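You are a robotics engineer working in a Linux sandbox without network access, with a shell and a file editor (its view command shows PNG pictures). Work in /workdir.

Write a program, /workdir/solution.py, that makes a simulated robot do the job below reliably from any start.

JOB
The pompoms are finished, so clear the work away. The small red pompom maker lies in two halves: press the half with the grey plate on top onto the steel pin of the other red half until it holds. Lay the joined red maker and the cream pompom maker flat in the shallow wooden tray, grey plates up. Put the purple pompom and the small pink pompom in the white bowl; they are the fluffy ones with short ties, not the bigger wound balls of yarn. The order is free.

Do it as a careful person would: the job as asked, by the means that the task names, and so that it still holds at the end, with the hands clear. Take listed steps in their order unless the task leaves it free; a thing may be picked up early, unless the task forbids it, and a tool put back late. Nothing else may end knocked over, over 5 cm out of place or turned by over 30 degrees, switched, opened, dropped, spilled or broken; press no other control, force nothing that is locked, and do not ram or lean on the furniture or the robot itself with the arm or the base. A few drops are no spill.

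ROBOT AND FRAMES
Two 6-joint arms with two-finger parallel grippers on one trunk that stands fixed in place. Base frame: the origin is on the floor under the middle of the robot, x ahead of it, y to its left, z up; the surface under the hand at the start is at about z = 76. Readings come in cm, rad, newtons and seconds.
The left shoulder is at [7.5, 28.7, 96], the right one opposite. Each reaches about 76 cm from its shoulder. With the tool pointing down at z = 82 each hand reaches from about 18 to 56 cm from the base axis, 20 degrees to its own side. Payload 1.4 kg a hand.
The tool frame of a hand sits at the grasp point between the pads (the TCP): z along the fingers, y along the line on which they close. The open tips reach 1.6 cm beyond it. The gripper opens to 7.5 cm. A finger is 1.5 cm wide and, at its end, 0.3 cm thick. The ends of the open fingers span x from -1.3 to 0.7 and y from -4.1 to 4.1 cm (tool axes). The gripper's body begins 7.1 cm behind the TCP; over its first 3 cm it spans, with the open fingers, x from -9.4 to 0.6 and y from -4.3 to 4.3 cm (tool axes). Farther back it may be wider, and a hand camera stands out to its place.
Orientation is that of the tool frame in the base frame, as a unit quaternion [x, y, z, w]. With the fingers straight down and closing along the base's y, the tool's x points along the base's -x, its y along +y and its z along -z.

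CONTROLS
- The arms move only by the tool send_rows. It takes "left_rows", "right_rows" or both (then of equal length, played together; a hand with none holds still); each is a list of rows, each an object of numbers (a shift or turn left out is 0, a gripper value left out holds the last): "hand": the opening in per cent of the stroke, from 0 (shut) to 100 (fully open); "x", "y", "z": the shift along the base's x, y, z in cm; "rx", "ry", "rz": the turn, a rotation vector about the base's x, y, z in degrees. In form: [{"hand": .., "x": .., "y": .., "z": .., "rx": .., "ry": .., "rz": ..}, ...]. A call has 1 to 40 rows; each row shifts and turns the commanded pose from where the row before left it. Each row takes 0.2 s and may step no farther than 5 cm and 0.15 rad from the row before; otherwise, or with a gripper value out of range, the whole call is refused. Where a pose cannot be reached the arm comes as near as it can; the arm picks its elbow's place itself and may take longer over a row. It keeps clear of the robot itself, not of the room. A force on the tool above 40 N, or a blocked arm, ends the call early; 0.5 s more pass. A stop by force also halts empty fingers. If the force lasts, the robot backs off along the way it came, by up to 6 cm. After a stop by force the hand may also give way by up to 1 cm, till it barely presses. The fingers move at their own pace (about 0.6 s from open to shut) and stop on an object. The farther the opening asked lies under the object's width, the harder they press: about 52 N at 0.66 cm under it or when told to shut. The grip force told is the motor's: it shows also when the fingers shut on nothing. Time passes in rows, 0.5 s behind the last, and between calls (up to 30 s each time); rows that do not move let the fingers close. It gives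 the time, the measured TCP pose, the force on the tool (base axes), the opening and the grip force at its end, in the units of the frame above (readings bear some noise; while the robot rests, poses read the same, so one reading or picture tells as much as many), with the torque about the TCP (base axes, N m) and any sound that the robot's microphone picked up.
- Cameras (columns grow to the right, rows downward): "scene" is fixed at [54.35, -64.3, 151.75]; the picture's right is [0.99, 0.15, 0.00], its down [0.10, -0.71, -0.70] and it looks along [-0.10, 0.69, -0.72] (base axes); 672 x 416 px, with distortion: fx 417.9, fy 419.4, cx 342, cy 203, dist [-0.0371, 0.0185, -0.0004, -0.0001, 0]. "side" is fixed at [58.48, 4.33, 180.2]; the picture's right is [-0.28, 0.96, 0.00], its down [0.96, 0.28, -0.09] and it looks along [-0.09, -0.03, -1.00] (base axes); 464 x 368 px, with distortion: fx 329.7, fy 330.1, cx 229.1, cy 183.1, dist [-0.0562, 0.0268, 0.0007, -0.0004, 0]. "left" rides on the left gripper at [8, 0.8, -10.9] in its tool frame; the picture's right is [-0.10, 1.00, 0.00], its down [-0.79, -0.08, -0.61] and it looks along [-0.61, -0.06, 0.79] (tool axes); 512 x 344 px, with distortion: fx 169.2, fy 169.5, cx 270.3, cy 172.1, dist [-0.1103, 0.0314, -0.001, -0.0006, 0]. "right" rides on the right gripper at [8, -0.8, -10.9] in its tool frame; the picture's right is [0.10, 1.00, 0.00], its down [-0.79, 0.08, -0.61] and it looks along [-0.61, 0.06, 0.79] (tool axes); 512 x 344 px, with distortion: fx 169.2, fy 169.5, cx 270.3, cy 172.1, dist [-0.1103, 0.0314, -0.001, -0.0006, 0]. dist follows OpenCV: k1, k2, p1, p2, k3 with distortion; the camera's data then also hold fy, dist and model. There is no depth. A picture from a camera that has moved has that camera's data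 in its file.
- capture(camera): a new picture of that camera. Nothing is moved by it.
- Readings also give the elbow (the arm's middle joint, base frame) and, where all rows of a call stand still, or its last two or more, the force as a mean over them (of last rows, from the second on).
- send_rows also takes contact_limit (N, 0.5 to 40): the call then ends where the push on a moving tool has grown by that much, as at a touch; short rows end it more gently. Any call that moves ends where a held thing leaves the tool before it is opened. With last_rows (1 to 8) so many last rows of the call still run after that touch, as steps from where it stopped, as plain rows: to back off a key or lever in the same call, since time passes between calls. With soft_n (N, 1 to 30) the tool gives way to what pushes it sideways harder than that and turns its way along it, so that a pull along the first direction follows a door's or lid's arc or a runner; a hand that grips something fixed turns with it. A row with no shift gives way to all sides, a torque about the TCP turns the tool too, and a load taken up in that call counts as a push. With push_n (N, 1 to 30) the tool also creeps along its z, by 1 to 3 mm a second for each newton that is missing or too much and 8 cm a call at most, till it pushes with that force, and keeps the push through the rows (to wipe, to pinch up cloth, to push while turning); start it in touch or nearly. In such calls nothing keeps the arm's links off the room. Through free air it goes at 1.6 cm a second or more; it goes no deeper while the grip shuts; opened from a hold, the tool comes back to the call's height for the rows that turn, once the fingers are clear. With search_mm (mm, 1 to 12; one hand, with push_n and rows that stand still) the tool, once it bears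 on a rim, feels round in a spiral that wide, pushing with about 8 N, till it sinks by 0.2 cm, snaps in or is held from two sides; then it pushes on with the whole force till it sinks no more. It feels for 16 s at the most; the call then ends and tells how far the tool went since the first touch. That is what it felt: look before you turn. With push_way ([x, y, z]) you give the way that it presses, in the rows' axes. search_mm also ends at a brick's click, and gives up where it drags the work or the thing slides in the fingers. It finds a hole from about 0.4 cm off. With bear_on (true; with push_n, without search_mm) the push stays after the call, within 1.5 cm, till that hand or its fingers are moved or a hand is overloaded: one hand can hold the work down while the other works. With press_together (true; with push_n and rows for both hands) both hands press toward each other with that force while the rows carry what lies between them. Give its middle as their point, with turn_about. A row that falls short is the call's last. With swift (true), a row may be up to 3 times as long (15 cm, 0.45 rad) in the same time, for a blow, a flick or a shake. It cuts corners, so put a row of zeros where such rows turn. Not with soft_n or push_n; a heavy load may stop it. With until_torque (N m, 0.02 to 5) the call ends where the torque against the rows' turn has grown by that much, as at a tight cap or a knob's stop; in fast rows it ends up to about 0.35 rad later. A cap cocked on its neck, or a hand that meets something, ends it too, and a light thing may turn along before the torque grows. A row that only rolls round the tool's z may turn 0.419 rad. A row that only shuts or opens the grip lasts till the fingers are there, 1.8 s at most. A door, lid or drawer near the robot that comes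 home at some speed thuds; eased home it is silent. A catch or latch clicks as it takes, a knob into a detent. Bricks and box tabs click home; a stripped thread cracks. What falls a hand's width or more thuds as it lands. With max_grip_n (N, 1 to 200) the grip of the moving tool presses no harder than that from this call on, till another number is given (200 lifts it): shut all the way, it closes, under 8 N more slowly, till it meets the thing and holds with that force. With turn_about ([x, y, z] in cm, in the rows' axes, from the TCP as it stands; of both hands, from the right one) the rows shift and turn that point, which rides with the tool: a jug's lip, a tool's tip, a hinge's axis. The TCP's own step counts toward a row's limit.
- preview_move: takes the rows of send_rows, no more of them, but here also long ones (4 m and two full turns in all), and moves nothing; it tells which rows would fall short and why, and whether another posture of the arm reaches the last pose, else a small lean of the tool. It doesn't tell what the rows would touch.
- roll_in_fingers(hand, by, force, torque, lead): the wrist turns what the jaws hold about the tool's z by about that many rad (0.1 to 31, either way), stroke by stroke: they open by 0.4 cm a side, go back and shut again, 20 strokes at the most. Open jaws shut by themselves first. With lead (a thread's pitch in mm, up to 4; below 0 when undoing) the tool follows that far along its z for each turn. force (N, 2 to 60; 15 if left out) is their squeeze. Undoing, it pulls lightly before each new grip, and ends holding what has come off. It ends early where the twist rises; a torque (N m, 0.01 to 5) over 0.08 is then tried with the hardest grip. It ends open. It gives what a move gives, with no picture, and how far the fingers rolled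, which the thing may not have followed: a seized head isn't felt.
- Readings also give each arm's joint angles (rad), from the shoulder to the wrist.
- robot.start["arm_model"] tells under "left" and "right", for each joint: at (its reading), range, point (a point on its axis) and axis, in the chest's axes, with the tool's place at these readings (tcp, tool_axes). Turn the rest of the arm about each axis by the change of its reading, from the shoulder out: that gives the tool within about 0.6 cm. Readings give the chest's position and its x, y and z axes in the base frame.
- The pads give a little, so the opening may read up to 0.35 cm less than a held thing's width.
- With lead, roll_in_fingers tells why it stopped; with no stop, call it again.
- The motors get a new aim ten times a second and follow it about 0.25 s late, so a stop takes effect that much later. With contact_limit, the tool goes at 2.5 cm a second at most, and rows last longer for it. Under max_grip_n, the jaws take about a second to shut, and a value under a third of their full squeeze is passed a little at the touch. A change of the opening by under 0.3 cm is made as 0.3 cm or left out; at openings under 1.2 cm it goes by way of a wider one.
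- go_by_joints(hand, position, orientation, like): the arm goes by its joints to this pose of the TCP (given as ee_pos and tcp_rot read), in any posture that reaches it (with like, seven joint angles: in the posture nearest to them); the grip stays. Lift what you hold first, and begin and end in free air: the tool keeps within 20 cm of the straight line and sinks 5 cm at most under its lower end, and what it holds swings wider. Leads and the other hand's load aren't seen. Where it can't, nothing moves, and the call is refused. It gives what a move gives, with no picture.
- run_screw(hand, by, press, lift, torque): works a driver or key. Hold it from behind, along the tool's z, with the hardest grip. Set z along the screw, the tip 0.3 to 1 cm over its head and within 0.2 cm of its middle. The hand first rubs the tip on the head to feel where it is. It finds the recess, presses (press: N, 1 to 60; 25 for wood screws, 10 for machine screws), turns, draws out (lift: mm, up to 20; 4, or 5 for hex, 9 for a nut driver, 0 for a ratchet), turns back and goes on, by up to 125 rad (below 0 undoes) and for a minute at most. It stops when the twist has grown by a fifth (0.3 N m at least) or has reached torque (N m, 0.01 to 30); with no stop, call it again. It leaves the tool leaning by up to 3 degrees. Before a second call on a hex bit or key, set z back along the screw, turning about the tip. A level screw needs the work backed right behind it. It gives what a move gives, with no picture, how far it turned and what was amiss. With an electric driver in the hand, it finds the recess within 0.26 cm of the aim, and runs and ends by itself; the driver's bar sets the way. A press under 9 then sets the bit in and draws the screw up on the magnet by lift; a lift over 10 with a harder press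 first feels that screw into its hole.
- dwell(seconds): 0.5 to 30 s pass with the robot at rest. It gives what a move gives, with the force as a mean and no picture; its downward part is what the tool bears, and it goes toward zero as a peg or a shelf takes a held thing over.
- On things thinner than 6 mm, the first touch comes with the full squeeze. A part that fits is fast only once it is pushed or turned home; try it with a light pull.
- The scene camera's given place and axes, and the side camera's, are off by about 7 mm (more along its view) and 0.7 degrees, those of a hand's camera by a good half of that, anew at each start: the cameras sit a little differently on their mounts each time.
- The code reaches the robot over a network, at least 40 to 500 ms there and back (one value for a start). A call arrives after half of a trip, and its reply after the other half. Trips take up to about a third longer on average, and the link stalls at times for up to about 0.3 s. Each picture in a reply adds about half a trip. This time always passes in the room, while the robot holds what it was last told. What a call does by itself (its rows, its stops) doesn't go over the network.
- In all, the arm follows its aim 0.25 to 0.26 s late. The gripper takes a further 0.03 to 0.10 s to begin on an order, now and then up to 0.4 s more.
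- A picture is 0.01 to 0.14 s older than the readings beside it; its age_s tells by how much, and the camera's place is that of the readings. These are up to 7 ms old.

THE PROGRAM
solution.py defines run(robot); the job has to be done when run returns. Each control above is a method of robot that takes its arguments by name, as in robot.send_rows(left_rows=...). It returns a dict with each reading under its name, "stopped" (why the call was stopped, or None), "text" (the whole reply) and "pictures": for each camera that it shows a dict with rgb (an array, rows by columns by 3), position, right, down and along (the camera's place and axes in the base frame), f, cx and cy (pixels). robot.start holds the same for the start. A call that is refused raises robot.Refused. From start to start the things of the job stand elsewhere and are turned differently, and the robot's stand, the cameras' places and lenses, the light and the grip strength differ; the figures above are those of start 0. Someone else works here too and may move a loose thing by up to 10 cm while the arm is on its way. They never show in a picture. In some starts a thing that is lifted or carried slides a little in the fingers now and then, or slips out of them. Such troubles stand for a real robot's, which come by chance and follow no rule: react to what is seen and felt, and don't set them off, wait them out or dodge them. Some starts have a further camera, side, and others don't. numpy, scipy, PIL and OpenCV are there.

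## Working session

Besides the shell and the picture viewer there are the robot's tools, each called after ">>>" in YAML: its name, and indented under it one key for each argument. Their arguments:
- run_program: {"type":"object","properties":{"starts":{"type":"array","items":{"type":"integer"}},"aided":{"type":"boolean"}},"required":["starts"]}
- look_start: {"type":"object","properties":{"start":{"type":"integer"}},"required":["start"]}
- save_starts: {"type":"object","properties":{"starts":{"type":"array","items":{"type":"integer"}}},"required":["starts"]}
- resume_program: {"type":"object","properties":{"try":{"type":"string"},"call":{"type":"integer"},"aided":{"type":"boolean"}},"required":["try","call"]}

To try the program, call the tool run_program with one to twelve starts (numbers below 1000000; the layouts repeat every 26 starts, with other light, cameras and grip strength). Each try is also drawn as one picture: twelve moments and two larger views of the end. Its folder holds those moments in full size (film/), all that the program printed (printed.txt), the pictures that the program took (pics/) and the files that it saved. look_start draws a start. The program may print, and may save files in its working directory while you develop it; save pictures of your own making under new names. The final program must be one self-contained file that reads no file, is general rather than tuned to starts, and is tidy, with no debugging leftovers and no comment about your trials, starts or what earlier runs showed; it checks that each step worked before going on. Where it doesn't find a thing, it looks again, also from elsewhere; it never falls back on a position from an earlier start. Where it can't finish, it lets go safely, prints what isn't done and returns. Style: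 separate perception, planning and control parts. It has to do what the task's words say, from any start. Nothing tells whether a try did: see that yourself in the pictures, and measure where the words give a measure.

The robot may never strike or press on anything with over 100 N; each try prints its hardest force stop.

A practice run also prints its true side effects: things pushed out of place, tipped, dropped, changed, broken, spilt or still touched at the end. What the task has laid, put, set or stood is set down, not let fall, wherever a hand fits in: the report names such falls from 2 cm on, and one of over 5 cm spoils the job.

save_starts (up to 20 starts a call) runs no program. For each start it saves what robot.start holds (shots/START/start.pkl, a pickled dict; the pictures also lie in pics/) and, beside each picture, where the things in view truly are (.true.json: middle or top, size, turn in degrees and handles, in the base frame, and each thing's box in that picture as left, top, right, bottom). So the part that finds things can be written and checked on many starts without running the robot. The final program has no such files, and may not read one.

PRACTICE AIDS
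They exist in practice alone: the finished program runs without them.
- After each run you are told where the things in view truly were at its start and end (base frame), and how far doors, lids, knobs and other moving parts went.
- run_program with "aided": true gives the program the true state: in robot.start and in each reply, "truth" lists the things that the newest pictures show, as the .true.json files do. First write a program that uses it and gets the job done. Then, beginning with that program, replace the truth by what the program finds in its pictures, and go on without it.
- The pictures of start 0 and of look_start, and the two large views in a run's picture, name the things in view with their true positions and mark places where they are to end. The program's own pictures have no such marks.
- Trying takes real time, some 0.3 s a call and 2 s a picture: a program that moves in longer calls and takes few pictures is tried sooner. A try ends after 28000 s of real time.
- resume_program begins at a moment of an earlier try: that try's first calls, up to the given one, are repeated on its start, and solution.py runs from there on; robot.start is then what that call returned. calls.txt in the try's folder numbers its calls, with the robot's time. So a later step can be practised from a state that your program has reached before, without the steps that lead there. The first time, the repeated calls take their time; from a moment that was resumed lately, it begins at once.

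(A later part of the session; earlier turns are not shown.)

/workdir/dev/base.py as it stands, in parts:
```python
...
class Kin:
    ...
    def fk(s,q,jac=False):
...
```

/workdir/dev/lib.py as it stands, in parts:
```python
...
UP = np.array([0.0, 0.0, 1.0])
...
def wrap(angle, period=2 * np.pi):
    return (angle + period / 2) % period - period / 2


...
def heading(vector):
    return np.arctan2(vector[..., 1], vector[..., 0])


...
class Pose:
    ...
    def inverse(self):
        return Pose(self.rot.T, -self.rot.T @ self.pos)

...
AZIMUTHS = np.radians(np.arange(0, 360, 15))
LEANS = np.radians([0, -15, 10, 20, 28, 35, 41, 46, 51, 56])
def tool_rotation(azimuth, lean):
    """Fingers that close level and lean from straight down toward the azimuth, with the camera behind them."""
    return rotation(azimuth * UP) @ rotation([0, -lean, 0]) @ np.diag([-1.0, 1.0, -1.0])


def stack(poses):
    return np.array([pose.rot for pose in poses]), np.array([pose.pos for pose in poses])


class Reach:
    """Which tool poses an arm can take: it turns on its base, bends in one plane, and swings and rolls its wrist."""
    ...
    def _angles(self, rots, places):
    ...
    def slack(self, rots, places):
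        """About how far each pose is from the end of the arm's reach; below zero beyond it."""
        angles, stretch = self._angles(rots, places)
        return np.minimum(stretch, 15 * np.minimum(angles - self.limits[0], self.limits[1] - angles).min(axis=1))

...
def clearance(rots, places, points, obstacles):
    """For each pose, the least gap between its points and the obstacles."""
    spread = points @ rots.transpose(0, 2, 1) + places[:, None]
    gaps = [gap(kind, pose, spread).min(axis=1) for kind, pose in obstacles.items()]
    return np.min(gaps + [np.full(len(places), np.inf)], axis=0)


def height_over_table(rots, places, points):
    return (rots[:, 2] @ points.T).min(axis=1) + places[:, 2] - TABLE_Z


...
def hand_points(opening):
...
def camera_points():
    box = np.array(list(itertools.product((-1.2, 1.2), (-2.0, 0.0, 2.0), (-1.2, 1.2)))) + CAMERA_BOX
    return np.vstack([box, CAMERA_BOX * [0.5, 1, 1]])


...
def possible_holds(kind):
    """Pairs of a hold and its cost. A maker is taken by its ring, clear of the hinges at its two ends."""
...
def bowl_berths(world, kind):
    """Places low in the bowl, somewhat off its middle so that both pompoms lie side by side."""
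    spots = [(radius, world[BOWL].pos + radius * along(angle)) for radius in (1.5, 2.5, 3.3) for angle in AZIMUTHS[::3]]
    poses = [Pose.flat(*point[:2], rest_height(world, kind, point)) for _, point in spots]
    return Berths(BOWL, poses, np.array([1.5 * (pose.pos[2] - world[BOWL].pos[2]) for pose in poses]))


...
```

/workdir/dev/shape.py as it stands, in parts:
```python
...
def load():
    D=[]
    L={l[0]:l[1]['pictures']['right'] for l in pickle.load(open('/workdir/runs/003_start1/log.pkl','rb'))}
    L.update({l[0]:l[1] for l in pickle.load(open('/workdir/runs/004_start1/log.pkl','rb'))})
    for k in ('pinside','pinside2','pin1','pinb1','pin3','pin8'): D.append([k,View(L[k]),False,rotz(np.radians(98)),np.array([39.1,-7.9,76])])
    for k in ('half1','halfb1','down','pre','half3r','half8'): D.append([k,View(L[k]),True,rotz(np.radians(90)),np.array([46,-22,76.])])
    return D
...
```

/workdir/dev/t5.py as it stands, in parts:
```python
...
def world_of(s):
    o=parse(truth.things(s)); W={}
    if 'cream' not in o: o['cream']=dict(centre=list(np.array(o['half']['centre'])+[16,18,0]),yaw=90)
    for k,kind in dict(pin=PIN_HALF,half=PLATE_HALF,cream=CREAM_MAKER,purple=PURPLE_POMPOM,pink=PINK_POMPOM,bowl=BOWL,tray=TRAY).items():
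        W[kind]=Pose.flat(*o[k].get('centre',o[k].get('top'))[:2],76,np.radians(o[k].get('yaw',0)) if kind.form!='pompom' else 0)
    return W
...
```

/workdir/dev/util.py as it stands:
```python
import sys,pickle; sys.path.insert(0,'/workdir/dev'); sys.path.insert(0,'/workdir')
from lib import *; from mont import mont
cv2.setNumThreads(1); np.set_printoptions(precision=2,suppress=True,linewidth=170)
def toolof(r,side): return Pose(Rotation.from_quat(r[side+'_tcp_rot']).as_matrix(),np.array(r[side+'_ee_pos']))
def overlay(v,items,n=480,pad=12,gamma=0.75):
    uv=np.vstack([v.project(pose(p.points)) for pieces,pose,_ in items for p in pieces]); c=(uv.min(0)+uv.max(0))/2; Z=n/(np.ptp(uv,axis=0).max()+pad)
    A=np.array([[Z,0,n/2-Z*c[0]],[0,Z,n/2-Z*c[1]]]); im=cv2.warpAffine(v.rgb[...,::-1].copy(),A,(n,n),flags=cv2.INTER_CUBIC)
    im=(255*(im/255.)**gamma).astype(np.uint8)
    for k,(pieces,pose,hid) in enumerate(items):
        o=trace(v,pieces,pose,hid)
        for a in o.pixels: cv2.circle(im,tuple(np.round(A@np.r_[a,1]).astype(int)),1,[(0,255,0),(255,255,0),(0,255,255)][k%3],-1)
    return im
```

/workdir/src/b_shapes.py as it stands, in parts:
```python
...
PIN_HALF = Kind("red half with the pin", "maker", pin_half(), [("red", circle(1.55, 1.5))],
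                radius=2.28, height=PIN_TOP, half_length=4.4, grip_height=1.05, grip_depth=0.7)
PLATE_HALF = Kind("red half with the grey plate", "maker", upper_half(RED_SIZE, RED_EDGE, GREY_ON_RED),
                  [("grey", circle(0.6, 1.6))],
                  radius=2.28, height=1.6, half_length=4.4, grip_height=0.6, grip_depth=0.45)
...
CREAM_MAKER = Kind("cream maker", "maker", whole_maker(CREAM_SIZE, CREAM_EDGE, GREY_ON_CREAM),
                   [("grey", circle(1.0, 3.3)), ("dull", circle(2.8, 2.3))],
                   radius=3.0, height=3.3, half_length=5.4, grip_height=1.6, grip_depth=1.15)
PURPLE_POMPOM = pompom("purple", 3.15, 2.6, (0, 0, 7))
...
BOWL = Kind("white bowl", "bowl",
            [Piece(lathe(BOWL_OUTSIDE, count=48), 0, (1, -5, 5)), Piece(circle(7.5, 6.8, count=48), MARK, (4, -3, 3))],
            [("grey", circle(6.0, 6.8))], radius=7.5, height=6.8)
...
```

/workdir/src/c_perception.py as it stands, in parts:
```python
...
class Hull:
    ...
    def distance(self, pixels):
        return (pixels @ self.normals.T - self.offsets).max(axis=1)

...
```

```bash
cd /workdir; cat > dev/t6.py <<'E'
from t5 import *
K=Kin(st,'left'); R=Reach(st,'left'); n=0
for i in range(400):
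    q=K.q0+rng.uniform(-1,1,6)*[1,.6,.6,.8,.8,1.5]; p,Rm=K.fk(q); a,_=R._angles(Rm[None],p[None])
    if np.abs(a[0]-(R.limits[0]-K.rng[:,0])-q).max()>1e-3: print('off',q,'wrist radius',R.distance(p+Rm@R.wrist).round(1))
for s in (0,1,4,5):
    st=pickle.load(open(f'shots/{s}/start.pkl','rb')); R=Reach(st,'right'); W=world_of(s)
    for k in (PIN_HALF,PLATE_HALF,CREAM_MAKER): W.pop(k)
    kind=PURPLE_POMPOM; print(s,'purple',R.distance(W[kind].pos).round(1),'bowl',R.distance(W[BOWL].pos).round(1))
    H=[h for h,_ in possible_holds(kind)]; T=[W[kind]@h for h in H]; rots,pl=stack(T)
    b=heading(W[kind].pos-R.base); i0=np.argmin(np.abs(wrap(AZIMUTHS-b)))*len(LEANS); I=slice(i0+3,i0+len(LEANS))
    print(' pick slack',R.slack(rots,pl)[I],R.slack(rots,pl+8*UP)[I],'cam',height_over_table(rots,pl,camera_points())[I])
    B=bowl_berths(W,kind); print(' heights',np.unique(B.costs.round(2))/1.5)
    be=min(B.poses,key=lambda p:R.distance(p.pos)+2*p.pos[2]); mid=H[0].inverse()(kind.middle); b=heading(be.pos-R.base)
    T=[Pose(r,be(kind.middle)-r@mid) for r in [tool_rotation(b,l) for l in LEANS[3:]]]; rots,pl=stack(T)
    print(' place slack',R.slack(rots,pl),R.slack(rots,pl+8*UP),'clear',clearance(rots,pl,hand_points(7.5),{BOWL:W[BOWL]}))
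E
python dev/t6.py | tail -n +12
```

```text
off [ 0.48 -0.3   1.67  2.16  1.15  2.02] wrist radius 14.1
off [ 0.73  0.37  1.56  0.94  0.89 -0.72] wrist radius 38.6
off [-0.22  0.06  1.36  1.82  1.4   0.64] wrist radius 26.1
off [-0.05  0.38  1.31  1.9   1.86  1.11] wrist radius 33.7
off [-0.29  0.5   1.68  1.65  2.1  -0.19] wrist radius 33.5
off [ 0.87  0.69  1.94  2.15  1.6  -0.59] wrist radius 28.7
off [ 1.01  0.51  1.28  1.41  1.21 -0.28] wrist radius 39.7
off [1.39 0.34 1.58 2.   1.15 1.2 ] wrist radius 30.6
off [1.58 0.49 1.78 2.05 1.3  0.26] wrist radius 30.2
off [-0.3   0.35  1.97  1.35  2.18  1.65] wrist radius 29.3
off [ 1.22 -0.04  1.89  1.66  2.29 -0.39] wrist radius 23.5
off [ 1.27  0.05  1.24  0.73  2.25 -0.69] wrist radius 31.8
off [ 1.41 -0.02  2.01  1.18  1.82  0.28] wrist radius 26.0
off [ 0.35  0.3   1.87  0.9   0.9  -0.11] wrist radius 33.9
off [-0.02 -0.19  2.05  2.13  1.75  1.9 ] wrist radius 16.7
off [ 0.27 -0.37  1.38  2.08  0.81  1.81] wrist radius 10.5
off [ 0.6   0.41  1.57  0.82  1.94 -0.44] wrist radius 39.9
off [1.57 0.13 1.71 0.7  0.98 1.63] wrist radius 34.9
off [-0.2  -0.43  1.04  0.95  1.96  1.18] wrist radius 7.7
off [1.27 0.44 1.02 1.07 2.25 0.79] wrist radius 41.0
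off [1.09 0.69 2.05 2.16 1.42 0.79] wrist radius 26.6
off [-0.18 -0.42  1.58  1.04  1.32 -0.07] wrist radius 17.2
off [0.62 0.63 1.22 0.81 2.29 1.09] wrist radius 46.3
off [ 0.42  0.12  1.06  1.17  0.82 -0.37] wrist radius 30.9
off [ 0.63 -0.38  1.33  1.62  2.14 -0.13] wrist radius 12.6
off [ 0.41 -0.15  1.28  2.21  1.45  1.61] wrist radius 16.3
off [-0.02  0.07  1.5   1.67  1.84  0.36] wrist radius 27.7
off [ 0.08  0.65  1.38  0.88  1.63 -0.2 ] wrist radius 44.3
off [1.28 0.35 1.66 0.7  1.44 0.84] wrist radius 38.9
off [ 1.21 -0.07  2.06  1.39  0.9   0.49] wrist radius 23.2
off [ 1.37 -0.25  1.33  2.24  0.88  0.2 ] wrist radius 12.8
off [ 0.56  0.1   1.6   1.77  1.39 -0.72] wrist radius 27.3
off [ 0.36 -0.45  1.54  2.07  0.9   0.4 ] wrist radius 9.2
off [1.51 0.52 1.83 1.81 0.77 0.49] wrist radius 30.5
off [1.46 0.39 1.36 1.57 1.75 1.77] wrist radius 35.8
off [0.78 0.55 1.82 2.27 1.31 0.73] wrist radius 29.7
off [ 0.95 -0.46  1.59  1.43  1.21  1.03] wrist radius 13.9
off [ 1.13  0.33  2.03  1.42  1.9  -0.28] wrist radius 27.7
off [ 0.99 -0.32  1.89  1.98  0.98  1.96] wrist radius 15.3
off [0.66 0.62 1.98 1.24 1.93 1.83] wrist radius 30.4
off [ 1.68 -0.17  1.89  1.3   0.87  0.02] wrist radius 23.5
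off [ 0.    0.39  1.59  0.92  1.73 -0.34] wrist radius 38.6
off [ 0.83 -0.07  1.85  1.47  2.08  0.24] wrist radius 24.7
off [ 0.49 -0.15  1.77  2.16  0.87  0.93] wrist radius 18.4
off [0.75 0.53 1.51 1.69 1.24 1.03] wrist radius 35.8
off [ 1.32 -0.34  1.75  0.86  2.01  0.75] wrist radius 22.1
off [ 0.9  -0.    1.52  0.96  2.07 -0.08] wrist radius 30.7
off [ 0.89  0.34  1.29  0.87  1.02 -0.39] wrist radius 40.1
off [ 0.64 -0.07  1.12  2.1   1.17 -0.82] wrist radius 18.4
off [ 0.31 -0.17  1.41  1.05  1.3   0.85] wrist radius 24.4
off [-0.18 -0.4   1.25  1.38  1.6   0.09] wrist radius 12.1
off [-0.26  0.58  1.28  1.48  0.92 -0.39] wrist radius 40.3
off [ 1.03 -0.19  1.67  1.52  1.61  1.88] wrist radius 21.9
off [0.63 0.62 1.66 1.86 1.51 1.08] wrist radius 33.6
off [1.48 0.23 1.78 0.99 0.89 2.04] wrist radius 33.8
off [ 0.05 -0.1   1.43  1.98  1.24 -0.35] wrist radius 20.4
off [0.54 0.51 0.99 1.53 1.89 0.58] wrist radius 39.8
off [ 1.43 -0.02  1.79  0.95  0.98  1.08] wrist radius 29.7
off [0.54 0.17 1.68 1.13 1.54 1.7 ] wrist radius 32.9
off [-0.14  0.21  1.93  0.71  1.91 -0.21] wrist radius 33.4
off [ 0.35 -0.47  1.35  2.01  0.89  1.93] wrist radius 6.8
off [0.54 0.11 1.28 2.17 1.08 1.52] wrist radius 25.0
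off [ 0.74 -0.1   1.75  1.94  2.17 -0.63] wrist radius 21.0
off [-0.28 -0.15  1.33  1.11  1.06  0.02] wrist radius 23.9
off [ 1.15 -0.05  1.64  1.56  2.07  1.18] wrist radius 25.3
off [ 1.33  0.18  1.    1.26  1.2  -0.2 ] wrist radius 32.0
off [0.98 0.52 1.87 1.17 1.49 0.06] wrist radius 33.3
off [0.42 0.06 2.13 0.81 1.42 1.93] wrist radius 28.2
off [ 0.84 -0.05  1.85  2.25  1.96  1.91] wrist radius 20.1
off [ 0.81 -0.12  1.1   2.18  1.07  1.57] wrist radius 15.8
off [0.87 0.01 1.31 0.7  2.21 0.87] wrist radius 31.1
off [1.22 0.31 2.01 0.84 1.87 1.29] wrist radius 31.9
off [ 0.63 -0.25  1.47  0.71  1.91  2.14] wrist radius 23.4
off [1.38 0.12 1.8  1.19 1.31 0.33] wrist radius 30.4
off [ 1.24 -0.05  1.66  1.95  2.25  1.28] wrist radius 22.3
off [ 0.76  0.5   1.41  1.42  2.13 -0.65] wrist radius 38.4
off [1.36 0.46 2.1  1.14 1.71 1.86] wrist radius 28.2
off [-0.27  0.51  1.92  1.72  1.69  2.05] wrist radius 29.2
off [ 0.47 -0.01  1.38  1.48  1.89  0.5 ] wrist radius 26.7
off [ 0.55 -0.25  1.6   1.02  1.76  2.12] wrist radius 23.1
off [ 0.57 -0.3   2.13  1.3   1.56  1.8 ] wrist radius 19.6
off [1.1  0.08 1.98 1.07 1.05 1.14] wrist radius 28.7
off [ 0.45  0.16  1.84  1.43  2.26 -0.38] wrist radius 28.9
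off [1.36 0.47 1.08 1.56 2.02 0.42] wrist radius 38.5
off [0.65 0.42 1.97 1.31 2.1  1.62] wrist radius 29.9
off [-0.08  0.32  1.93  2.02  1.43 -0.17] wrist radius 26.5
off [ 0.03  0.54  1.34  1.97  1.73 -0.17] wrist radius 36.0
off [ 0.52  0.49  1.98  1.24  2.01 -0.65] wrist radius 30.3
off [ 0.74 -0.31  2.09  1.79  1.33  2.06] wrist radius 16.0
off [-0.12  0.06  1.31  2.26  0.9   0.76] wrist radius 22.9
off [0.13 0.36 1.5  2.04 1.91 1.46] wrist radius 31.3
off [ 0.31 -0.29  1.4   0.74  1.15  1.02] wrist radius 20.8
off [ 0.09 -0.43  1.62  1.92  1.06  1.95] wrist radius 11.6
off [ 0.37  0.16  1.7   1.55  1.69 -0.51] wrist radius 29.4
off [0.68 0.42 1.11 2.16 0.86 1.52] wrist radius 33.2
off [ 0.46 -0.13  1.96  1.99  1.73  0.32] wrist radius 19.2
off [ 1.26 -0.3   1.42  1.35  1.02  0.39] wrist radius 18.3
off [ 0.42 -0.31  1.12  2.22  0.87 -0.45] wrist radius 8.5
off [1.62 0.66 1.34 0.84 1.74 0.49] wrist radius 45.1
off [ 1.59 -0.33  1.87  0.72  1.09  0.08] wrist radius 23.6
off [0.01 0.47 1.15 1.41 0.97 1.51] wrist radius 39.6
off [ 1.03 -0.42  1.16  1.68  1.44  0.09] wrist radius 8.2
off [0.94 0.58 1.5  1.03 1.62 0.97] wrist radius 41.0
off [0.1  0.4  1.59 1.73 1.49 0.5 ] wrist radius 33.1
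off [0.1  0.59 1.18 1.08 1.34 2.1 ] wrist radius 44.1
off [ 0.79 -0.3   1.95  1.14  0.79  1.38] wrist radius 21.6
off [1.61 0.59 0.98 1.42 1.07 0.09] wrist radius 42.4
off [0.06 0.46 1.28 2.22 1.6  0.9 ] wrist radius 33.5
off [1.26 0.34 1.97 0.88 1.55 0.82] wrist radius 32.5
off [-0.1   0.4   1.48  1.67  2.14  1.31] wrist radius 34.5
off [ 1.23 -0.13  1.48  2.15  1.38  0.59] wrist radius 18.6
off [-0.06  0.32  1.21  0.94  2.15 -0.29] wrist radius 39.3
off [ 0.86 -0.16  1.52  2.14  2.    1.48] wrist radius 17.9
off [-0.13 -0.35  1.86  1.44  2.12  0.31] wrist radius 18.4
off [ 0.94 -0.16  1.42  1.47  1.04  0.34] wrist radius 22.3
off [ 0.4  -0.19  1.85  1.65  1.45  0.9 ] wrist radius 20.7
off [ 0.58 -0.08  1.21  1.8   0.78 -0.51] wrist radius 21.0
off [ 0.82 -0.13  1.28  1.91  2.35  0.78] wrist radius 19.1
off [-0.31  0.24  1.85  0.97  1.15 -0.19] wrist radius 33.2
off [1.25 0.64 1.9  1.29 2.01 0.82] wrist radius 31.8
off [ 0.5   0.07  1.1   2.23  2.08 -0.19] wrist radius 22.1
off [ 0.97 -0.35  1.05  0.91  1.67  0.14] wrist radius 11.5
off [1.36 0.25 1.97 2.22 0.94 0.15] wrist radius 24.6
off [ 0.48 -0.04  1.23  1.81  1.05  1.29] wrist radius 22.5
off [0.46 0.16 1.73 1.71 1.15 0.58] wrist radius 28.0
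off [ 0.36  0.7   1.69  1.21  1.16 -0.78] wrist radius 36.8
off [-0.16  0.5   1.23  1.7   2.28 -0.46] wrist radius 37.6
off [ 1.55 -0.25  2.    1.84  2.07  0.25] wrist radius 17.4
off [0.26 0.23 1.68 2.05 0.96 0.4 ] wrist radius 27.7
off [ 0.13 -0.05  1.26  0.87  1.25  2.17] wrist radius 27.9
off [1.07 0.23 1.9  1.71 1.5  0.73] wrist radius 27.2
off [-0.22  0.41  1.37  2.01  1.42  1.23] wrist radius 33.3
off [ 0.56 -0.29  1.56  2.22  1.15 -0.25] wrist radius 13.5
off [ 1.37 -0.02  1.55  1.58  1.69  1.6 ] wrist radius 25.9
off [0.5  0.13 1.04 2.08 1.84 0.18] wrist radius 24.8
off [0.04 0.16 1.15 1.26 1.64 0.65] wrist radius 32.2
off [0.79 0.72 1.2  1.39 0.85 1.61] wrist radius 43.3
off [0.85 0.63 1.73 1.44 1.61 0.53] wrist radius 34.6
off [0.35 0.25 1.44 1.99 2.15 0.19] wrist radius 29.7
off [1.07 0.04 1.23 2.26 1.14 1.16] wrist radius 21.8
off [ 1.21  0.35  1.05  1.13  1.85 -0.05] wrist radius 38.5
off [1.62 0.05 1.6  1.48 1.45 0.58] wrist radius 28.3
off [ 1.52 -0.45  2.1   0.86  1.45  1.26] wrist radius 19.8
off [ 1.28  0.31  1.53  2.1   1.46 -0.08] wrist radius 30.0
off [1.25 0.2  1.1  1.2  0.9  0.8 ] wrist radius 33.6
off [-0.02  0.38  1.61  2.23  0.78  1.33] wrist radius 30.1
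off [ 0.09 -0.44  1.69  1.55  1.24  0.7 ] wrist radius 14.7
off [-0.21  0.03  1.63  2.08  2.12  1.57] wrist radius 23.7
off [1.53 0.02 1.48 0.69 1.49 0.71] wrist radius 32.6
off [0.79 0.67 1.04 1.17 1.44 1.66] wrist radius 45.3
off [0.99 0.49 1.06 1.21 0.79 1.95] wrist radius 41.5
off [ 1.12 -0.05  1.55  0.69  2.01  1.93] wrist radius 30.8
off [0.2  0.36 1.55 1.74 1.68 0.76] wrist radius 32.8
off [ 0.87 -0.35  1.05  1.18  0.9   0.32] wrist radius 11.1
off [-0.15 -0.28  1.79  0.71  1.7   0.23] wrist radius 24.7
off [1.19 0.48 1.08 1.32 1.33 1.09] wrist radius 40.6
off [0.33 0.3  1.94 1.21 1.7  1.63] wrist radius 30.5
off [1.65 0.56 2.11 2.26 0.86 0.97] wrist radius 25.3
off [-0.29 -0.37  1.12  2.25  1.83  1.1 ] wrist radius 6.0
off [-0.22  0.04  1.9   1.4   0.81  0.27] wrist radius 26.7
off [-0.26 -0.16  1.97  1.81  1.19  0.83] wrist radius 19.6
off [0.49 0.36 1.47 2.07 2.24 1.75] wrist radius 31.5
off [-0.06 -0.14  2.03  2.18  2.28 -0.78] wrist radius 17.6
off [0.37 0.05 1.42 0.72 1.15 2.02] wrist radius 33.0
off [ 1.5  -0.32  1.    1.81  1.04  0.07] wrist radius 8.8
off [ 1.68  0.58  1.13  1.27  1.41 -0.64] wrist radius 42.8
off [ 0.66 -0.25  1.92  2.1   1.75 -0.15] wrist radius 16.1
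off [ 0.73  0.03  2.05  2.17  1.63 -0.04] wrist radius 20.4
off [ 0.18 -0.24  1.47  1.83  0.82  1.32] wrist radius 17.3
off [ 0.32 -0.05  2.14  0.97  1.96  0.35] wrist radius 25.6
off [1.42 0.48 1.18 0.69 2.34 2.15] wrist radius 44.4
off [ 0.17 -0.18  1.87  1.96  1.46  1.38] wrist radius 18.7
off [ 1.59  0.49  1.48  2.06  1.28 -0.63] wrist radius 33.6
off [-0.3   0.48  1.24  1.33  1.88 -0.75] wrist radius 39.9
off [ 0.71 -0.33  1.09  1.59  1.93  0.27] wrist radius 11.1
off [0.11 0.08 1.43 1.47 2.26 1.09] wrist radius 29.5
off [-0.13 -0.33  0.98  1.64  2.    0.65] wrist radius 8.9
off [0.5  0.59 0.98 2.22 1.79 1.66] wrist radius 36.7
off [1.22 0.58 1.06 1.19 1.72 0.06] wrist radius 43.7
off [0.87 0.6  1.75 0.77 0.96 2.1 ] wrist radius 38.7
off [-0.18  0.53  2.12  0.94  1.89  1.6 ] wrist radius 28.9
off [ 1.59  0.53  1.84  1.91  2.01 -0.55] wrist radius 30.1
off [0.36 0.55 1.83 2.2  2.11 1.14] wrist radius 29.8
off [ 0.75 -0.35  1.46  2.22  0.84  2.07] wrist radius 10.9
off [-0.13  0.44  1.1   1.18  1.25  0.25] wrist radius 40.6
off [ 1.4  -0.26  1.99  1.28  0.88  1.81] wrist radius 21.3
off [1.22 0.06 1.72 1.76 1.4  0.83] wrist radius 25.9
off [0.49 0.1  1.78 1.34 1.41 1.5 ] wrist radius 29.1
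off [ 0.27 -0.06  1.45  1.04  2.15  0.38] wrist radius 28.2
off [ 0.34 -0.4   1.21  1.64  0.84  2.09] wrist radius 9.8
off [ 1.67 -0.31  1.    1.35  1.19 -0.32] wrist radius 11.5
off [-0.11  0.11  1.99  2.25  1.3   0.37] wrist radius 22.1
off [ 0.99 -0.02  2.03  1.95  1.71  1.16] wrist radius 20.9
off [1.11 0.31 1.36 1.54 1.23 0.03] wrist radius 34.6
off [1.03 0.03 1.95 1.03 1.18 1.78] wrist radius 28.7
off [0.4  0.69 1.1  2.05 1.65 0.79] wrist radius 39.3
off [ 0.75 -0.26  1.87  1.32  1.76  1.11] wrist radius 21.5
off [1.42 0.63 1.58 1.01 1.6  2.18] wrist radius 40.2
off [ 0.27 -0.2   1.83  2.1   1.07  1.32] wrist radius 17.6
off [ 1.59  0.2   2.    1.77  1.83 -0.41] wrist radius 25.1
off [ 0.14 -0.19  1.39  0.88  1.07  1.63] wrist radius 24.1
off [ 0.21 -0.41  1.14  1.07  1.01  0.17] wrist radius 10.7
off [0.28 0.46 1.43 1.89 1.91 0.19] wrist radius 34.4
off [ 0.18  0.68  1.73  0.84  1.99 -0.73] wrist radius 38.6
off [0.92 0.57 1.   1.57 0.86 1.65] wrist radius 40.7
off [ 1.23 -0.3   1.33  1.11  1.55  0.77] wrist radius 18.4
off [ 0.24  0.37  1.17  0.76  2.05 -0.34] wrist radius 41.5
off [ 1.59  0.34  1.36  1.08  1.45 -0.25] wrist radius 38.4
off [ 0.32 -0.25  0.96  1.44  1.95  1.62] wrist radius 13.2
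off [0.26 0.52 1.81 1.81 1.51 0.77] wrist radius 30.8
off [-0.06  0.55  1.73  1.27  1.4   0.46] wrist radius 35.4
off [ 0.52 -0.27  1.21  0.94  1.92 -0.68] wrist radius 18.2
off [ 0.55 -0.43  1.11  1.32  1.14 -0.26] wrist radius 8.7
off [ 0.59 -0.05  1.17  1.12  0.99  0.97] wrist radius 26.0
off [0.56 0.17 1.63 2.06 1.32 0.86] wrist radius 26.7
off [ 0.28 -0.13  1.42  1.24  1.86  0.45] wrist radius 24.8
off [-0.22 -0.48  1.45  1.33  1.71  0.2 ] wrist radius 12.2
off [1.42 0.26 1.81 0.92 1.14 0.4 ] wrist radius 34.2
off [ 0.91 -0.27  1.88  1.2   1.96  1.17] wrist radius 22.2
off [-0.14  0.33  1.9   2.27  1.3  -0.71] wrist radius 26.4
off [0.4  0.22 1.59 0.73 0.81 0.5 ] wrist radius 37.3
off [ 1.44 -0.39  1.94  1.53  2.17  0.25] wrist radius 16.7
off [1.32 0.19 1.13 1.   2.31 0.09] wrist radius 34.6
off [-0.23  0.05  1.64  1.78  0.76 -0.25] wrist radius 26.0
off [-0.3  -0.23  1.71  1.16  1.07  1.47] wrist radius 23.4
off [0.75 0.29 1.9  1.06 0.86 1.17] wrist radius 32.1
off [1.28 0.14 1.91 1.25 1.91 0.76] wrist radius 29.0
off [0.34 0.33 1.09 1.47 1.87 1.33] wrist radius 35.6
off [-0.08  0.41  1.07  1.95  1.82 -0.1 ] wrist radius 34.3
off [0.82 0.62 1.   1.82 1.85 1.05] wrist radius 40.1
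off [ 0.94 -0.1   0.97  1.29  2.14  0.75] wrist radius 20.3
off [ 0.23 -0.2   1.57  1.98  0.83 -0.56] wrist radius 18.0
off [ 0.65  0.45  1.74  1.7   2.04 -0.18] wrist radius 31.8
off [0.79 0.02 1.92 2.22 2.08 0.87] wrist radius 21.3
off [ 1.52 -0.35  1.63  2.11  1.8   0.97] wrist radius 13.0
off [ 0.7  -0.37  1.09  1.88  1.15  1.58] wrist radius 7.8
off [-0.13  0.45  1.47  1.96  0.78  1.43] wrist radius 33.5
off [0.51 0.68 1.24 1.33 1.83 1.3 ] wrist radius 42.9
off [1.06 0.52 2.06 1.83 1.58 1.42] wrist radius 26.1
off [ 1.65 -0.47  1.86  1.37  1.86 -0.17] wrist radius 15.7
off [0.14 0.45 1.85 1.74 0.83 0.5 ] wrist radius 29.9
off [ 0.21 -0.4   1.18  1.69  1.27  1.75] wrist radius 9.1
off [ 1.11 -0.2   1.99  0.77  1.34  0.87] wrist radius 26.0
off [ 0.83 -0.37  1.8   2.19  1.92  0.97] wrist radius 12.4
off [ 0.24 -0.05  0.98  1.11  1.7   0.74] wrist radius 23.1
off [-0.07 -0.06  1.6   1.52  0.98  1.67] wrist radius 25.2
off [1.4  0.55 1.71 1.9  2.03 0.67] wrist radius 32.3
off [ 0.01 -0.01  1.76  1.86  0.94 -0.47] wrist radius 23.6
off [0.35 0.7  1.11 0.75 1.08 1.42] wrist radius 48.3
off [ 1.57 -0.44  1.03  1.88  1.46 -0.38] wrist radius 4.1
off [ 1.32 -0.34  1.49  1.04  2.13  0.51] wrist radius 19.2
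off [ 1.57  0.33  1.1   1.45  2.1  -0.4 ] wrist radius 35.9
off [ 1.25  0.72  1.26  0.97  1.8  -0.5 ] wrist radius 45.7
off [ 1.27 -0.26  1.63  0.72  1.07  1.27] wrist radius 24.3
off [ 0.9  -0.31  1.17  1.85  2.36 -0.03] wrist radius 11.7
off [ 1.27 -0.41  1.51  2.15  1.72  0.23] wrist radius 9.7
off [1.12 0.2  1.55 1.98 2.01 0.51] wrist radius 28.5
off [1.02 0.23 1.35 0.96 1.65 0.15] wrist radius 36.7
off [1.21 0.53 1.73 1.09 1.54 1.99] wrist radius 36.5
off [ 0.54 -0.13  1.89  2.21  1.68  1.02] wrist radius 18.3
off [ 0.85  0.25  1.87  1.36  1.58 -0.46] wrist radius 30.1
off [0.71 0.55 1.04 2.13 0.98 0.54] wrist radius 36.3
off [0.84 0.7  1.76 1.63 1.78 0.27] wrist radius 33.2
off [ 1.62  0.66  1.28  0.77  1.11 -0.67] wrist radius 46.3
off [ 1.4  -0.05  2.02  1.48  0.86  1.81] wrist radius 23.4
off [0.13 0.39 0.98 0.71 1.31 0.82] wrist radius 41.2
off [1.32 0.67 1.   0.98 1.73 0.72] wrist radius 46.8
off [ 0.6   0.56  1.9   1.4   1.11 -0.73] wrist radius 31.2
off [0.38 0.45 1.04 1.93 1.06 1.89] wrist radius 35.5
off [-0.07 -0.09  1.32  2.27  1.34  1.41] wrist radius 18.0
off [ 0.37  0.07  1.71  1.49  1.12 -0.32] wrist radius 28.1
off [ 1.57  0.24  1.48  1.36  2.22 -0.11] wrist radius 33.9
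off [0.13 0.37 1.37 1.6  1.12 1.96] wrist radius 35.4
off [1.33 0.5  0.99 0.71 0.87 0.21] wrist radius 44.7
off [0.33 0.54 1.95 2.01 1.53 0.86] wrist radius 28.0
off [ 0.56 -0.04  1.04  1.96  1.69  0.82] wrist radius 19.8
off [ 0.74 -0.29  1.93  1.76  1.48  0.24] wrist radius 17.5
off [-0.17  0.56  1.69  1.9   2.14  0.23] wrist radius 32.6
off [ 0.5   0.62  1.07  1.39  1.79 -0.4 ] wrist radius 42.8
off [ 0.36 -0.16  2.08  0.68  1.08  2.13] wrist radius 26.7
off [ 0.27 -0.23  1.92  1.92  1.39  0.49] wrist radius 17.6
off [ 0.33  0.52  1.13  1.5   1.3  -0.69] wrist radius 39.9
off [ 1.47 -0.05  1.57  1.21  1.05  0.72] wrist radius 27.9
off [ 0.62  0.41  1.89  1.71  0.89 -0.07] wrist radius 29.1
off [ 0.04 -0.42  1.8   1.2   1.59  0.65] wrist radius 18.2
off [0.55 0.64 1.58 0.9  0.91 0.62] wrist radius 41.0
off [-0.09  0.24  1.54  2.03  1.8   1.91] wrist radius 29.0
off [1.   0.5  1.61 1.44 2.05 1.77] wrist radius 35.8
off [0.77 0.6  1.57 1.81 1.24 1.64] wrist radius 34.9
off [-0.19  0.3   1.96  0.95  1.02 -0.82] wrist radius 32.1
off [ 0.45 -0.08  2.02  2.13  1.82  1.07] wrist radius 19.0
off [1.44 0.31 1.11 0.98 1.28 1.68] wrist radius 38.4
off [1.46 0.41 1.88 0.83 1.74 0.95] wrist radius 35.1
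off [0.26 0.71 0.96 1.21 2.01 0.15] wrist radius 46.2
off [-0.16  0.3   1.44  1.12  0.95  2.02] wrist radius 37.1
off [1.07 0.64 2.06 1.09 0.89 1.91] wrist radius 29.1
off [ 0.95 -0.13  1.39  1.46  1.74 -0.61] wrist radius 23.0
off [ 0.15 -0.32  1.99  1.42  1.96  1.31] wrist radius 19.0
off [0.07 0.22 1.1  1.08 1.93 0.11] wrist radius 34.9
off [ 1.13 -0.2   1.95  1.77  1.99  1.79] wrist radius 19.2
off [ 0.79 -0.17  1.5   0.72  1.47  0.38] wrist radius 26.5
off [-0.22 -0.36  1.71  0.76  1.39  0.11] wrist radius 21.5
off [-0.3  -0.39  1.93  1.86  1.19  1.33] wrist radius 14.4
off [-0.04  0.4   1.09  1.62  2.36  2.  ] wrist radius 36.3
off [-0.15  0.23  1.51  0.76  1.89  0.7 ] wrist radius 37.7
off [ 0.94 -0.32  1.17  1.82  2.24  0.25] wrist radius 11.7
off [ 1.65 -0.22  1.17  1.84  1.17  2.04] wrist radius 15.3
off [-0.22  0.2   1.9   1.86  2.3  -0.13] wrist radius 26.0
off [ 0.92 -0.32  1.11  1.86  1.87  1.51] wrist radius 10.3
off [ 1.43 -0.25  1.8   1.97  1.15  0.65] wrist radius 17.0
off [ 0.32 -0.36  1.97  1.88  0.78  0.38] wrist radius 14.9
off [ 1.32  0.67  1.23  2.2   1.51 -0.67] wrist radius 37.5
off [-0.29 -0.36  1.6   2.27  2.09  2.08] wrist radius 11.2
off [1.54 0.6  1.92 1.66 1.87 2.02] wrist radius 29.8
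off [ 0.98 -0.38  1.58  1.94  0.94 -0.59] wrist radius 13.0
off [ 1.38 -0.37  1.12  1.5   1.67  1.54] wrist radius 10.5
off [ 1.13 -0.39  1.61  1.78  2.34  1.57] wrist radius 14.0
off [ 1.48 -0.09  1.57  0.76  2.04  0.96] wrist radius 29.4
off [1.08 0.72 1.92 1.04 0.9  0.2 ] wrist radius 32.7
off [ 1.04 -0.43  1.9   1.63  2.09  0.21] wrist radius 15.0
off [ 0.33 -0.34  1.13  1.14  1.28  0.42] wrist radius 13.4
off [0.61 0.65 2.04 0.82 1.04 0.83] wrist radius 31.4
off [ 0.24 -0.08  2.14  2.21  0.9   1.17] wrist radius 17.7
off [ 1.59 -0.24  1.63  1.4   1.03  1.49] wrist radius 21.2
off [1.41 0.56 1.54 1.13 1.37 0.47] wrist radius 39.5
off [0.8  0.33 1.54 2.04 1.69 1.94] wrist radius 30.7
off [ 1.41 -0.21  1.23  1.6   1.94  0.  ] wrist radius 18.1
off [1.53 0.01 1.38 1.98 0.96 2.17] wrist radius 23.5
off [ 1.56  0.58  1.53  2.09  1.48 -0.39] wrist radius 34.1
off [1.41 0.22 1.17 1.08 1.71 0.07] wrist radius 35.4
off [ 0.04 -0.12  1.05  1.74  1.91 -0.05] wrist radius 18.3
off [ 1.31  0.62  2.03  1.74  1.47 -0.65] wrist radius 27.1
off [1.64 0.49 1.24 1.96 0.85 2.14] wrist radius 35.7
off [-0.07 -0.36  1.94  0.79  1.27 -0.16] wrist radius 22.6
off [ 0.17 -0.03  1.66  1.52  2.33  1.87] wrist radius 25.9
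off [0.49 0.28 1.85 0.85 1.75 1.36] wrist radius 34.4
off [ 1.07 -0.44  2.07  0.68  0.91 -0.16] wrist radius 21.0
off [0.99 0.12 0.96 1.17 1.08 1.25] wrist radius 29.9
off [1.42 0.53 1.11 1.21 0.97 1.75] wrist radius 42.3
off [ 1.46  0.44  1.76  1.52  2.21 -0.55] wrist radius 32.6
off [ 1.37  0.02  1.7   1.77  1.43 -0.37] wrist radius 25.1
off [ 1.06  0.13  1.48  2.06  2.2  -0.18] wrist radius 26.4
off [ 0.62 -0.27  1.63  1.42  1.88  1.91] wrist radius 20.4
off [0.59 0.67 1.23 2.04 1.75 0.24] wrist radius 38.3
off [-0.13  0.18  2.    1.5   1.11  0.4 ] wrist radius 26.4
off [1.65 0.36 2.01 0.68 0.83 0.9 ] wrist radius 33.3
off [0.29 0.5  1.73 1.34 1.72 1.61] wrist radius 34.7
off [ 0.8  -0.41  1.38  1.37  1.24  0.87] wrist radius 13.8
off [1.09 0.29 1.34 1.97 1.68 0.65] wrist radius 31.1
off [0.06 0.66 1.11 1.2  1.79 1.37] wrist radius 44.7
off [-0.07  0.62  2.1   2.04  1.78  0.81] wrist radius 25.4
off [ 1.6   0.36  2.    1.8   0.79 -0.1 ] wrist radius 26.4
off [0.94 0.53 1.8  1.6  0.95 0.86] wrist radius 31.9
off [ 0.37  0.18  1.58  1.93  2.14 -0.82] wrist radius 28.1
off [ 0.61  0.34  1.37  1.94  0.77 -0.32] wrist radius 32.4
off [ 0.77 -0.41  1.74  2.15  2.1   1.28] wrist radius 11.5
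off [1.51 0.39 1.78 0.68 1.07 1.2 ] wrist radius 37.8
off [1.26 0.68 1.88 1.1  1.33 1.57] wrist radius 33.5
off [ 0.75 -0.19  1.34  1.23  1.52  2.14] wrist radius 22.0
off [ 0.43 -0.16  1.41  1.97  0.88  1.44] wrist radius 18.7
off [ 1.48 -0.09  2.08  2.11  2.32  2.06] wrist radius 18.5
off [0.32 0.65 1.19 1.67 1.72 0.02] wrist radius 40.4
off [ 1.34 -0.39  2.04  0.83  2.25 -0.61] wrist radius 21.4
off [ 1.15 -0.3   1.09  1.23  0.94 -0.72] wrist radius 13.9
off [-0.11 -0.38  2.06  2.19  1.13  1.14] wrist radius 12.3
off [-0.16  0.06  1.67  1.96  2.18 -0.57] wrist radius 25.0
off [0.75 0.49 1.25 1.03 2.32 1.27] wrist radius 42.3
off [ 0.01 -0.24  1.66  1.93  2.29  0.85] wrist radius 17.7
off [ 0.17 -0.18  2.13  2.12  1.66  0.66] wrist radius 16.4
off [0.07 0.07 1.8  1.03 1.32 0.19] wrist radius 30.7
off [-0.2   0.31  1.2   2.13  2.34 -0.68] wrist radius 30.7
off [ 1.3  -0.13  1.56  1.82  1.87  1.14] wrist radius 21.2
off [ 0.17 -0.44  1.94  1.29  2.15  1.26] wrist radius 17.4
off [ 0.36 -0.1   1.45  1.66  1.65  1.49] wrist radius 23.0
off [ 1.27 -0.09  1.27  1.5   1.1   0.67] wrist radius 23.1
off [ 0.78 -0.23  1.65  1.7   0.94  1.66] wrist radius 19.6
off [ 0.62 -0.05  1.61  0.86  1.56 -0.5 ] wrist radius 30.1
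off [-0.12  0.6   1.65  1.86  1.   -0.65] wrist radius 33.7
off [ 0.61 -0.11  1.04  0.95  1.71 -0.59] wrist radius 22.3
off [ 1.57 -0.47  1.38  1.33  1.07  1.31] wrist radius 11.7
off [ 1.59 -0.08  1.04  1.15  0.97  1.72] wrist radius 22.6
off [0.26 0.24 1.25 0.74 1.6  1.46] wrist radius 38.1
off [ 1.37 -0.12  1.03  1.1   1.53  1.87] wrist radius 21.2
off [ 1.34 -0.26  1.6   1.57  1.37  0.92] wrist radius 19.4
off [ 1.55 -0.35  2.07  1.54  1.92  0.23] wrist radius 17.2
off [-0.22 -0.24  1.16  1.45  1.53  1.03] wrist radius 16.9
off [0.77 0.6  1.93 2.01 1.78 2.09] wrist radius 28.6
off [ 1.67 -0.48  1.54  0.96  2.24 -0.06] wrist radius 15.0
off [ 1.35 -0.01  1.02  1.38  1.83  1.06] wrist radius 24.6
off [ 0.69 -0.28  2.13  1.76  1.85 -0.34] wrist radius 16.7
off [ 1.43 -0.21  1.56  0.77  1.77  1.2 ] wrist radius 25.5
off [ 1.46  0.37  1.94  1.19  2.26 -0.23] wrist radius 31.0
off [-0.27  0.4   1.9   2.04  1.07  1.89] wrist radius 27.6
off [ 0.96 -0.4   2.07  1.23  1.06  0.35] wrist radius 18.5
off [ 1.16  0.21  1.92  1.6   2.16 -0.11] wrist radius 27.3
off [0.56 0.15 1.08 1.79 1.83 0.08] wrist radius 27.9
off [0.63 0.68 1.76 1.68 1.4  0.7 ] wrist radius 32.8
off [ 1.53  0.31  1.91  1.73  0.87 -0.31] wrist radius 27.8
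off [-0.21 -0.22  1.01  1.96  2.28 -0.13] wrist radius 12.3
off [-0.08  0.03  1.53  1.93  1.4   1.7 ] wrist radius 24.8
0 purple 69.5 bowl 62.5
 pick slack [-11.47  -8.14  -5.33  -3.04  -1.25   0.4    1.9 ] [-12.78  -9.41  -6.5   -4.08  -2.15  -0.31   1.4 ] cam [ 9.12  7.16  5.36  3.79  2.47  1.16 -0.15]
 heights [0.8  0.93 1.53]
 place slack [-2.18  1.18  4.03  6.37  8.2   9.9  11.43] [-3.85 -0.46  2.49  4.96  6.95  8.85 10.63] clear [-0.63 -0.55 -0.5  -0.44 -0.41 -0.47 -0.54]
1 purple 67.9 bowl 60.4
 pick slack [-9.85 -6.51 -3.68 -1.38  0.41  2.08  3.58] [-11.2   -7.81  -4.89  -2.45  -0.51   1.34   3.06] cam [ 9.12  7.16  5.36  3.79  2.47  1.16 -0.15]
 heights [0.8  0.93 1.53]
 place slack [-0.05  3.32  6.18  8.52 10.35 12.06 13.59] [-1.78  1.61  4.56  7.04  9.04 10.95 12.75] clear [-0.59 -0.51 -0.46 -0.42 -0.37 -0.44 -0.5 ]
4 purple 66.9 bowl 54.6
 pick slack [-8.89 -5.55 -2.72 -0.42  1.37  3.04  4.54] [-10.25  -6.87  -3.94  -1.51   0.44   2.29   4.01] cam [ 9.12  7.16  5.36  3.79  2.47  1.16 -0.15]
 heights [0.8  0.93 1.53]
 place slack [ 5.67  9.05 11.92 14.27 16.12 16.49 14.47] [ 3.74  7.12 10.09 12.58 14.61 16.56 16.06] clear [-0.76 -0.69 -0.64 -0.56 -0.52 -0.59 -0.65]
5 purple 64.9 bowl 56.1
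 pick slack [-6.89 -3.57 -0.76  1.53  3.32  4.97  6.47] [-8.3  -4.94 -2.03  0.39  2.34  4.19  5.91] cam [ 9.12  7.16  5.36  3.79  2.47  1.16 -0.15]
 heights [0.8  0.93 1.53]
 place slack [ 4.14  7.51 10.38 12.73 14.58 16.29 15.11] [ 2.26  5.65  8.61 11.1  13.12 15.06 16.88] clear [-0.63 -0.55 -0.5  -0.44 -0.41 -0.48 -0.54]
```

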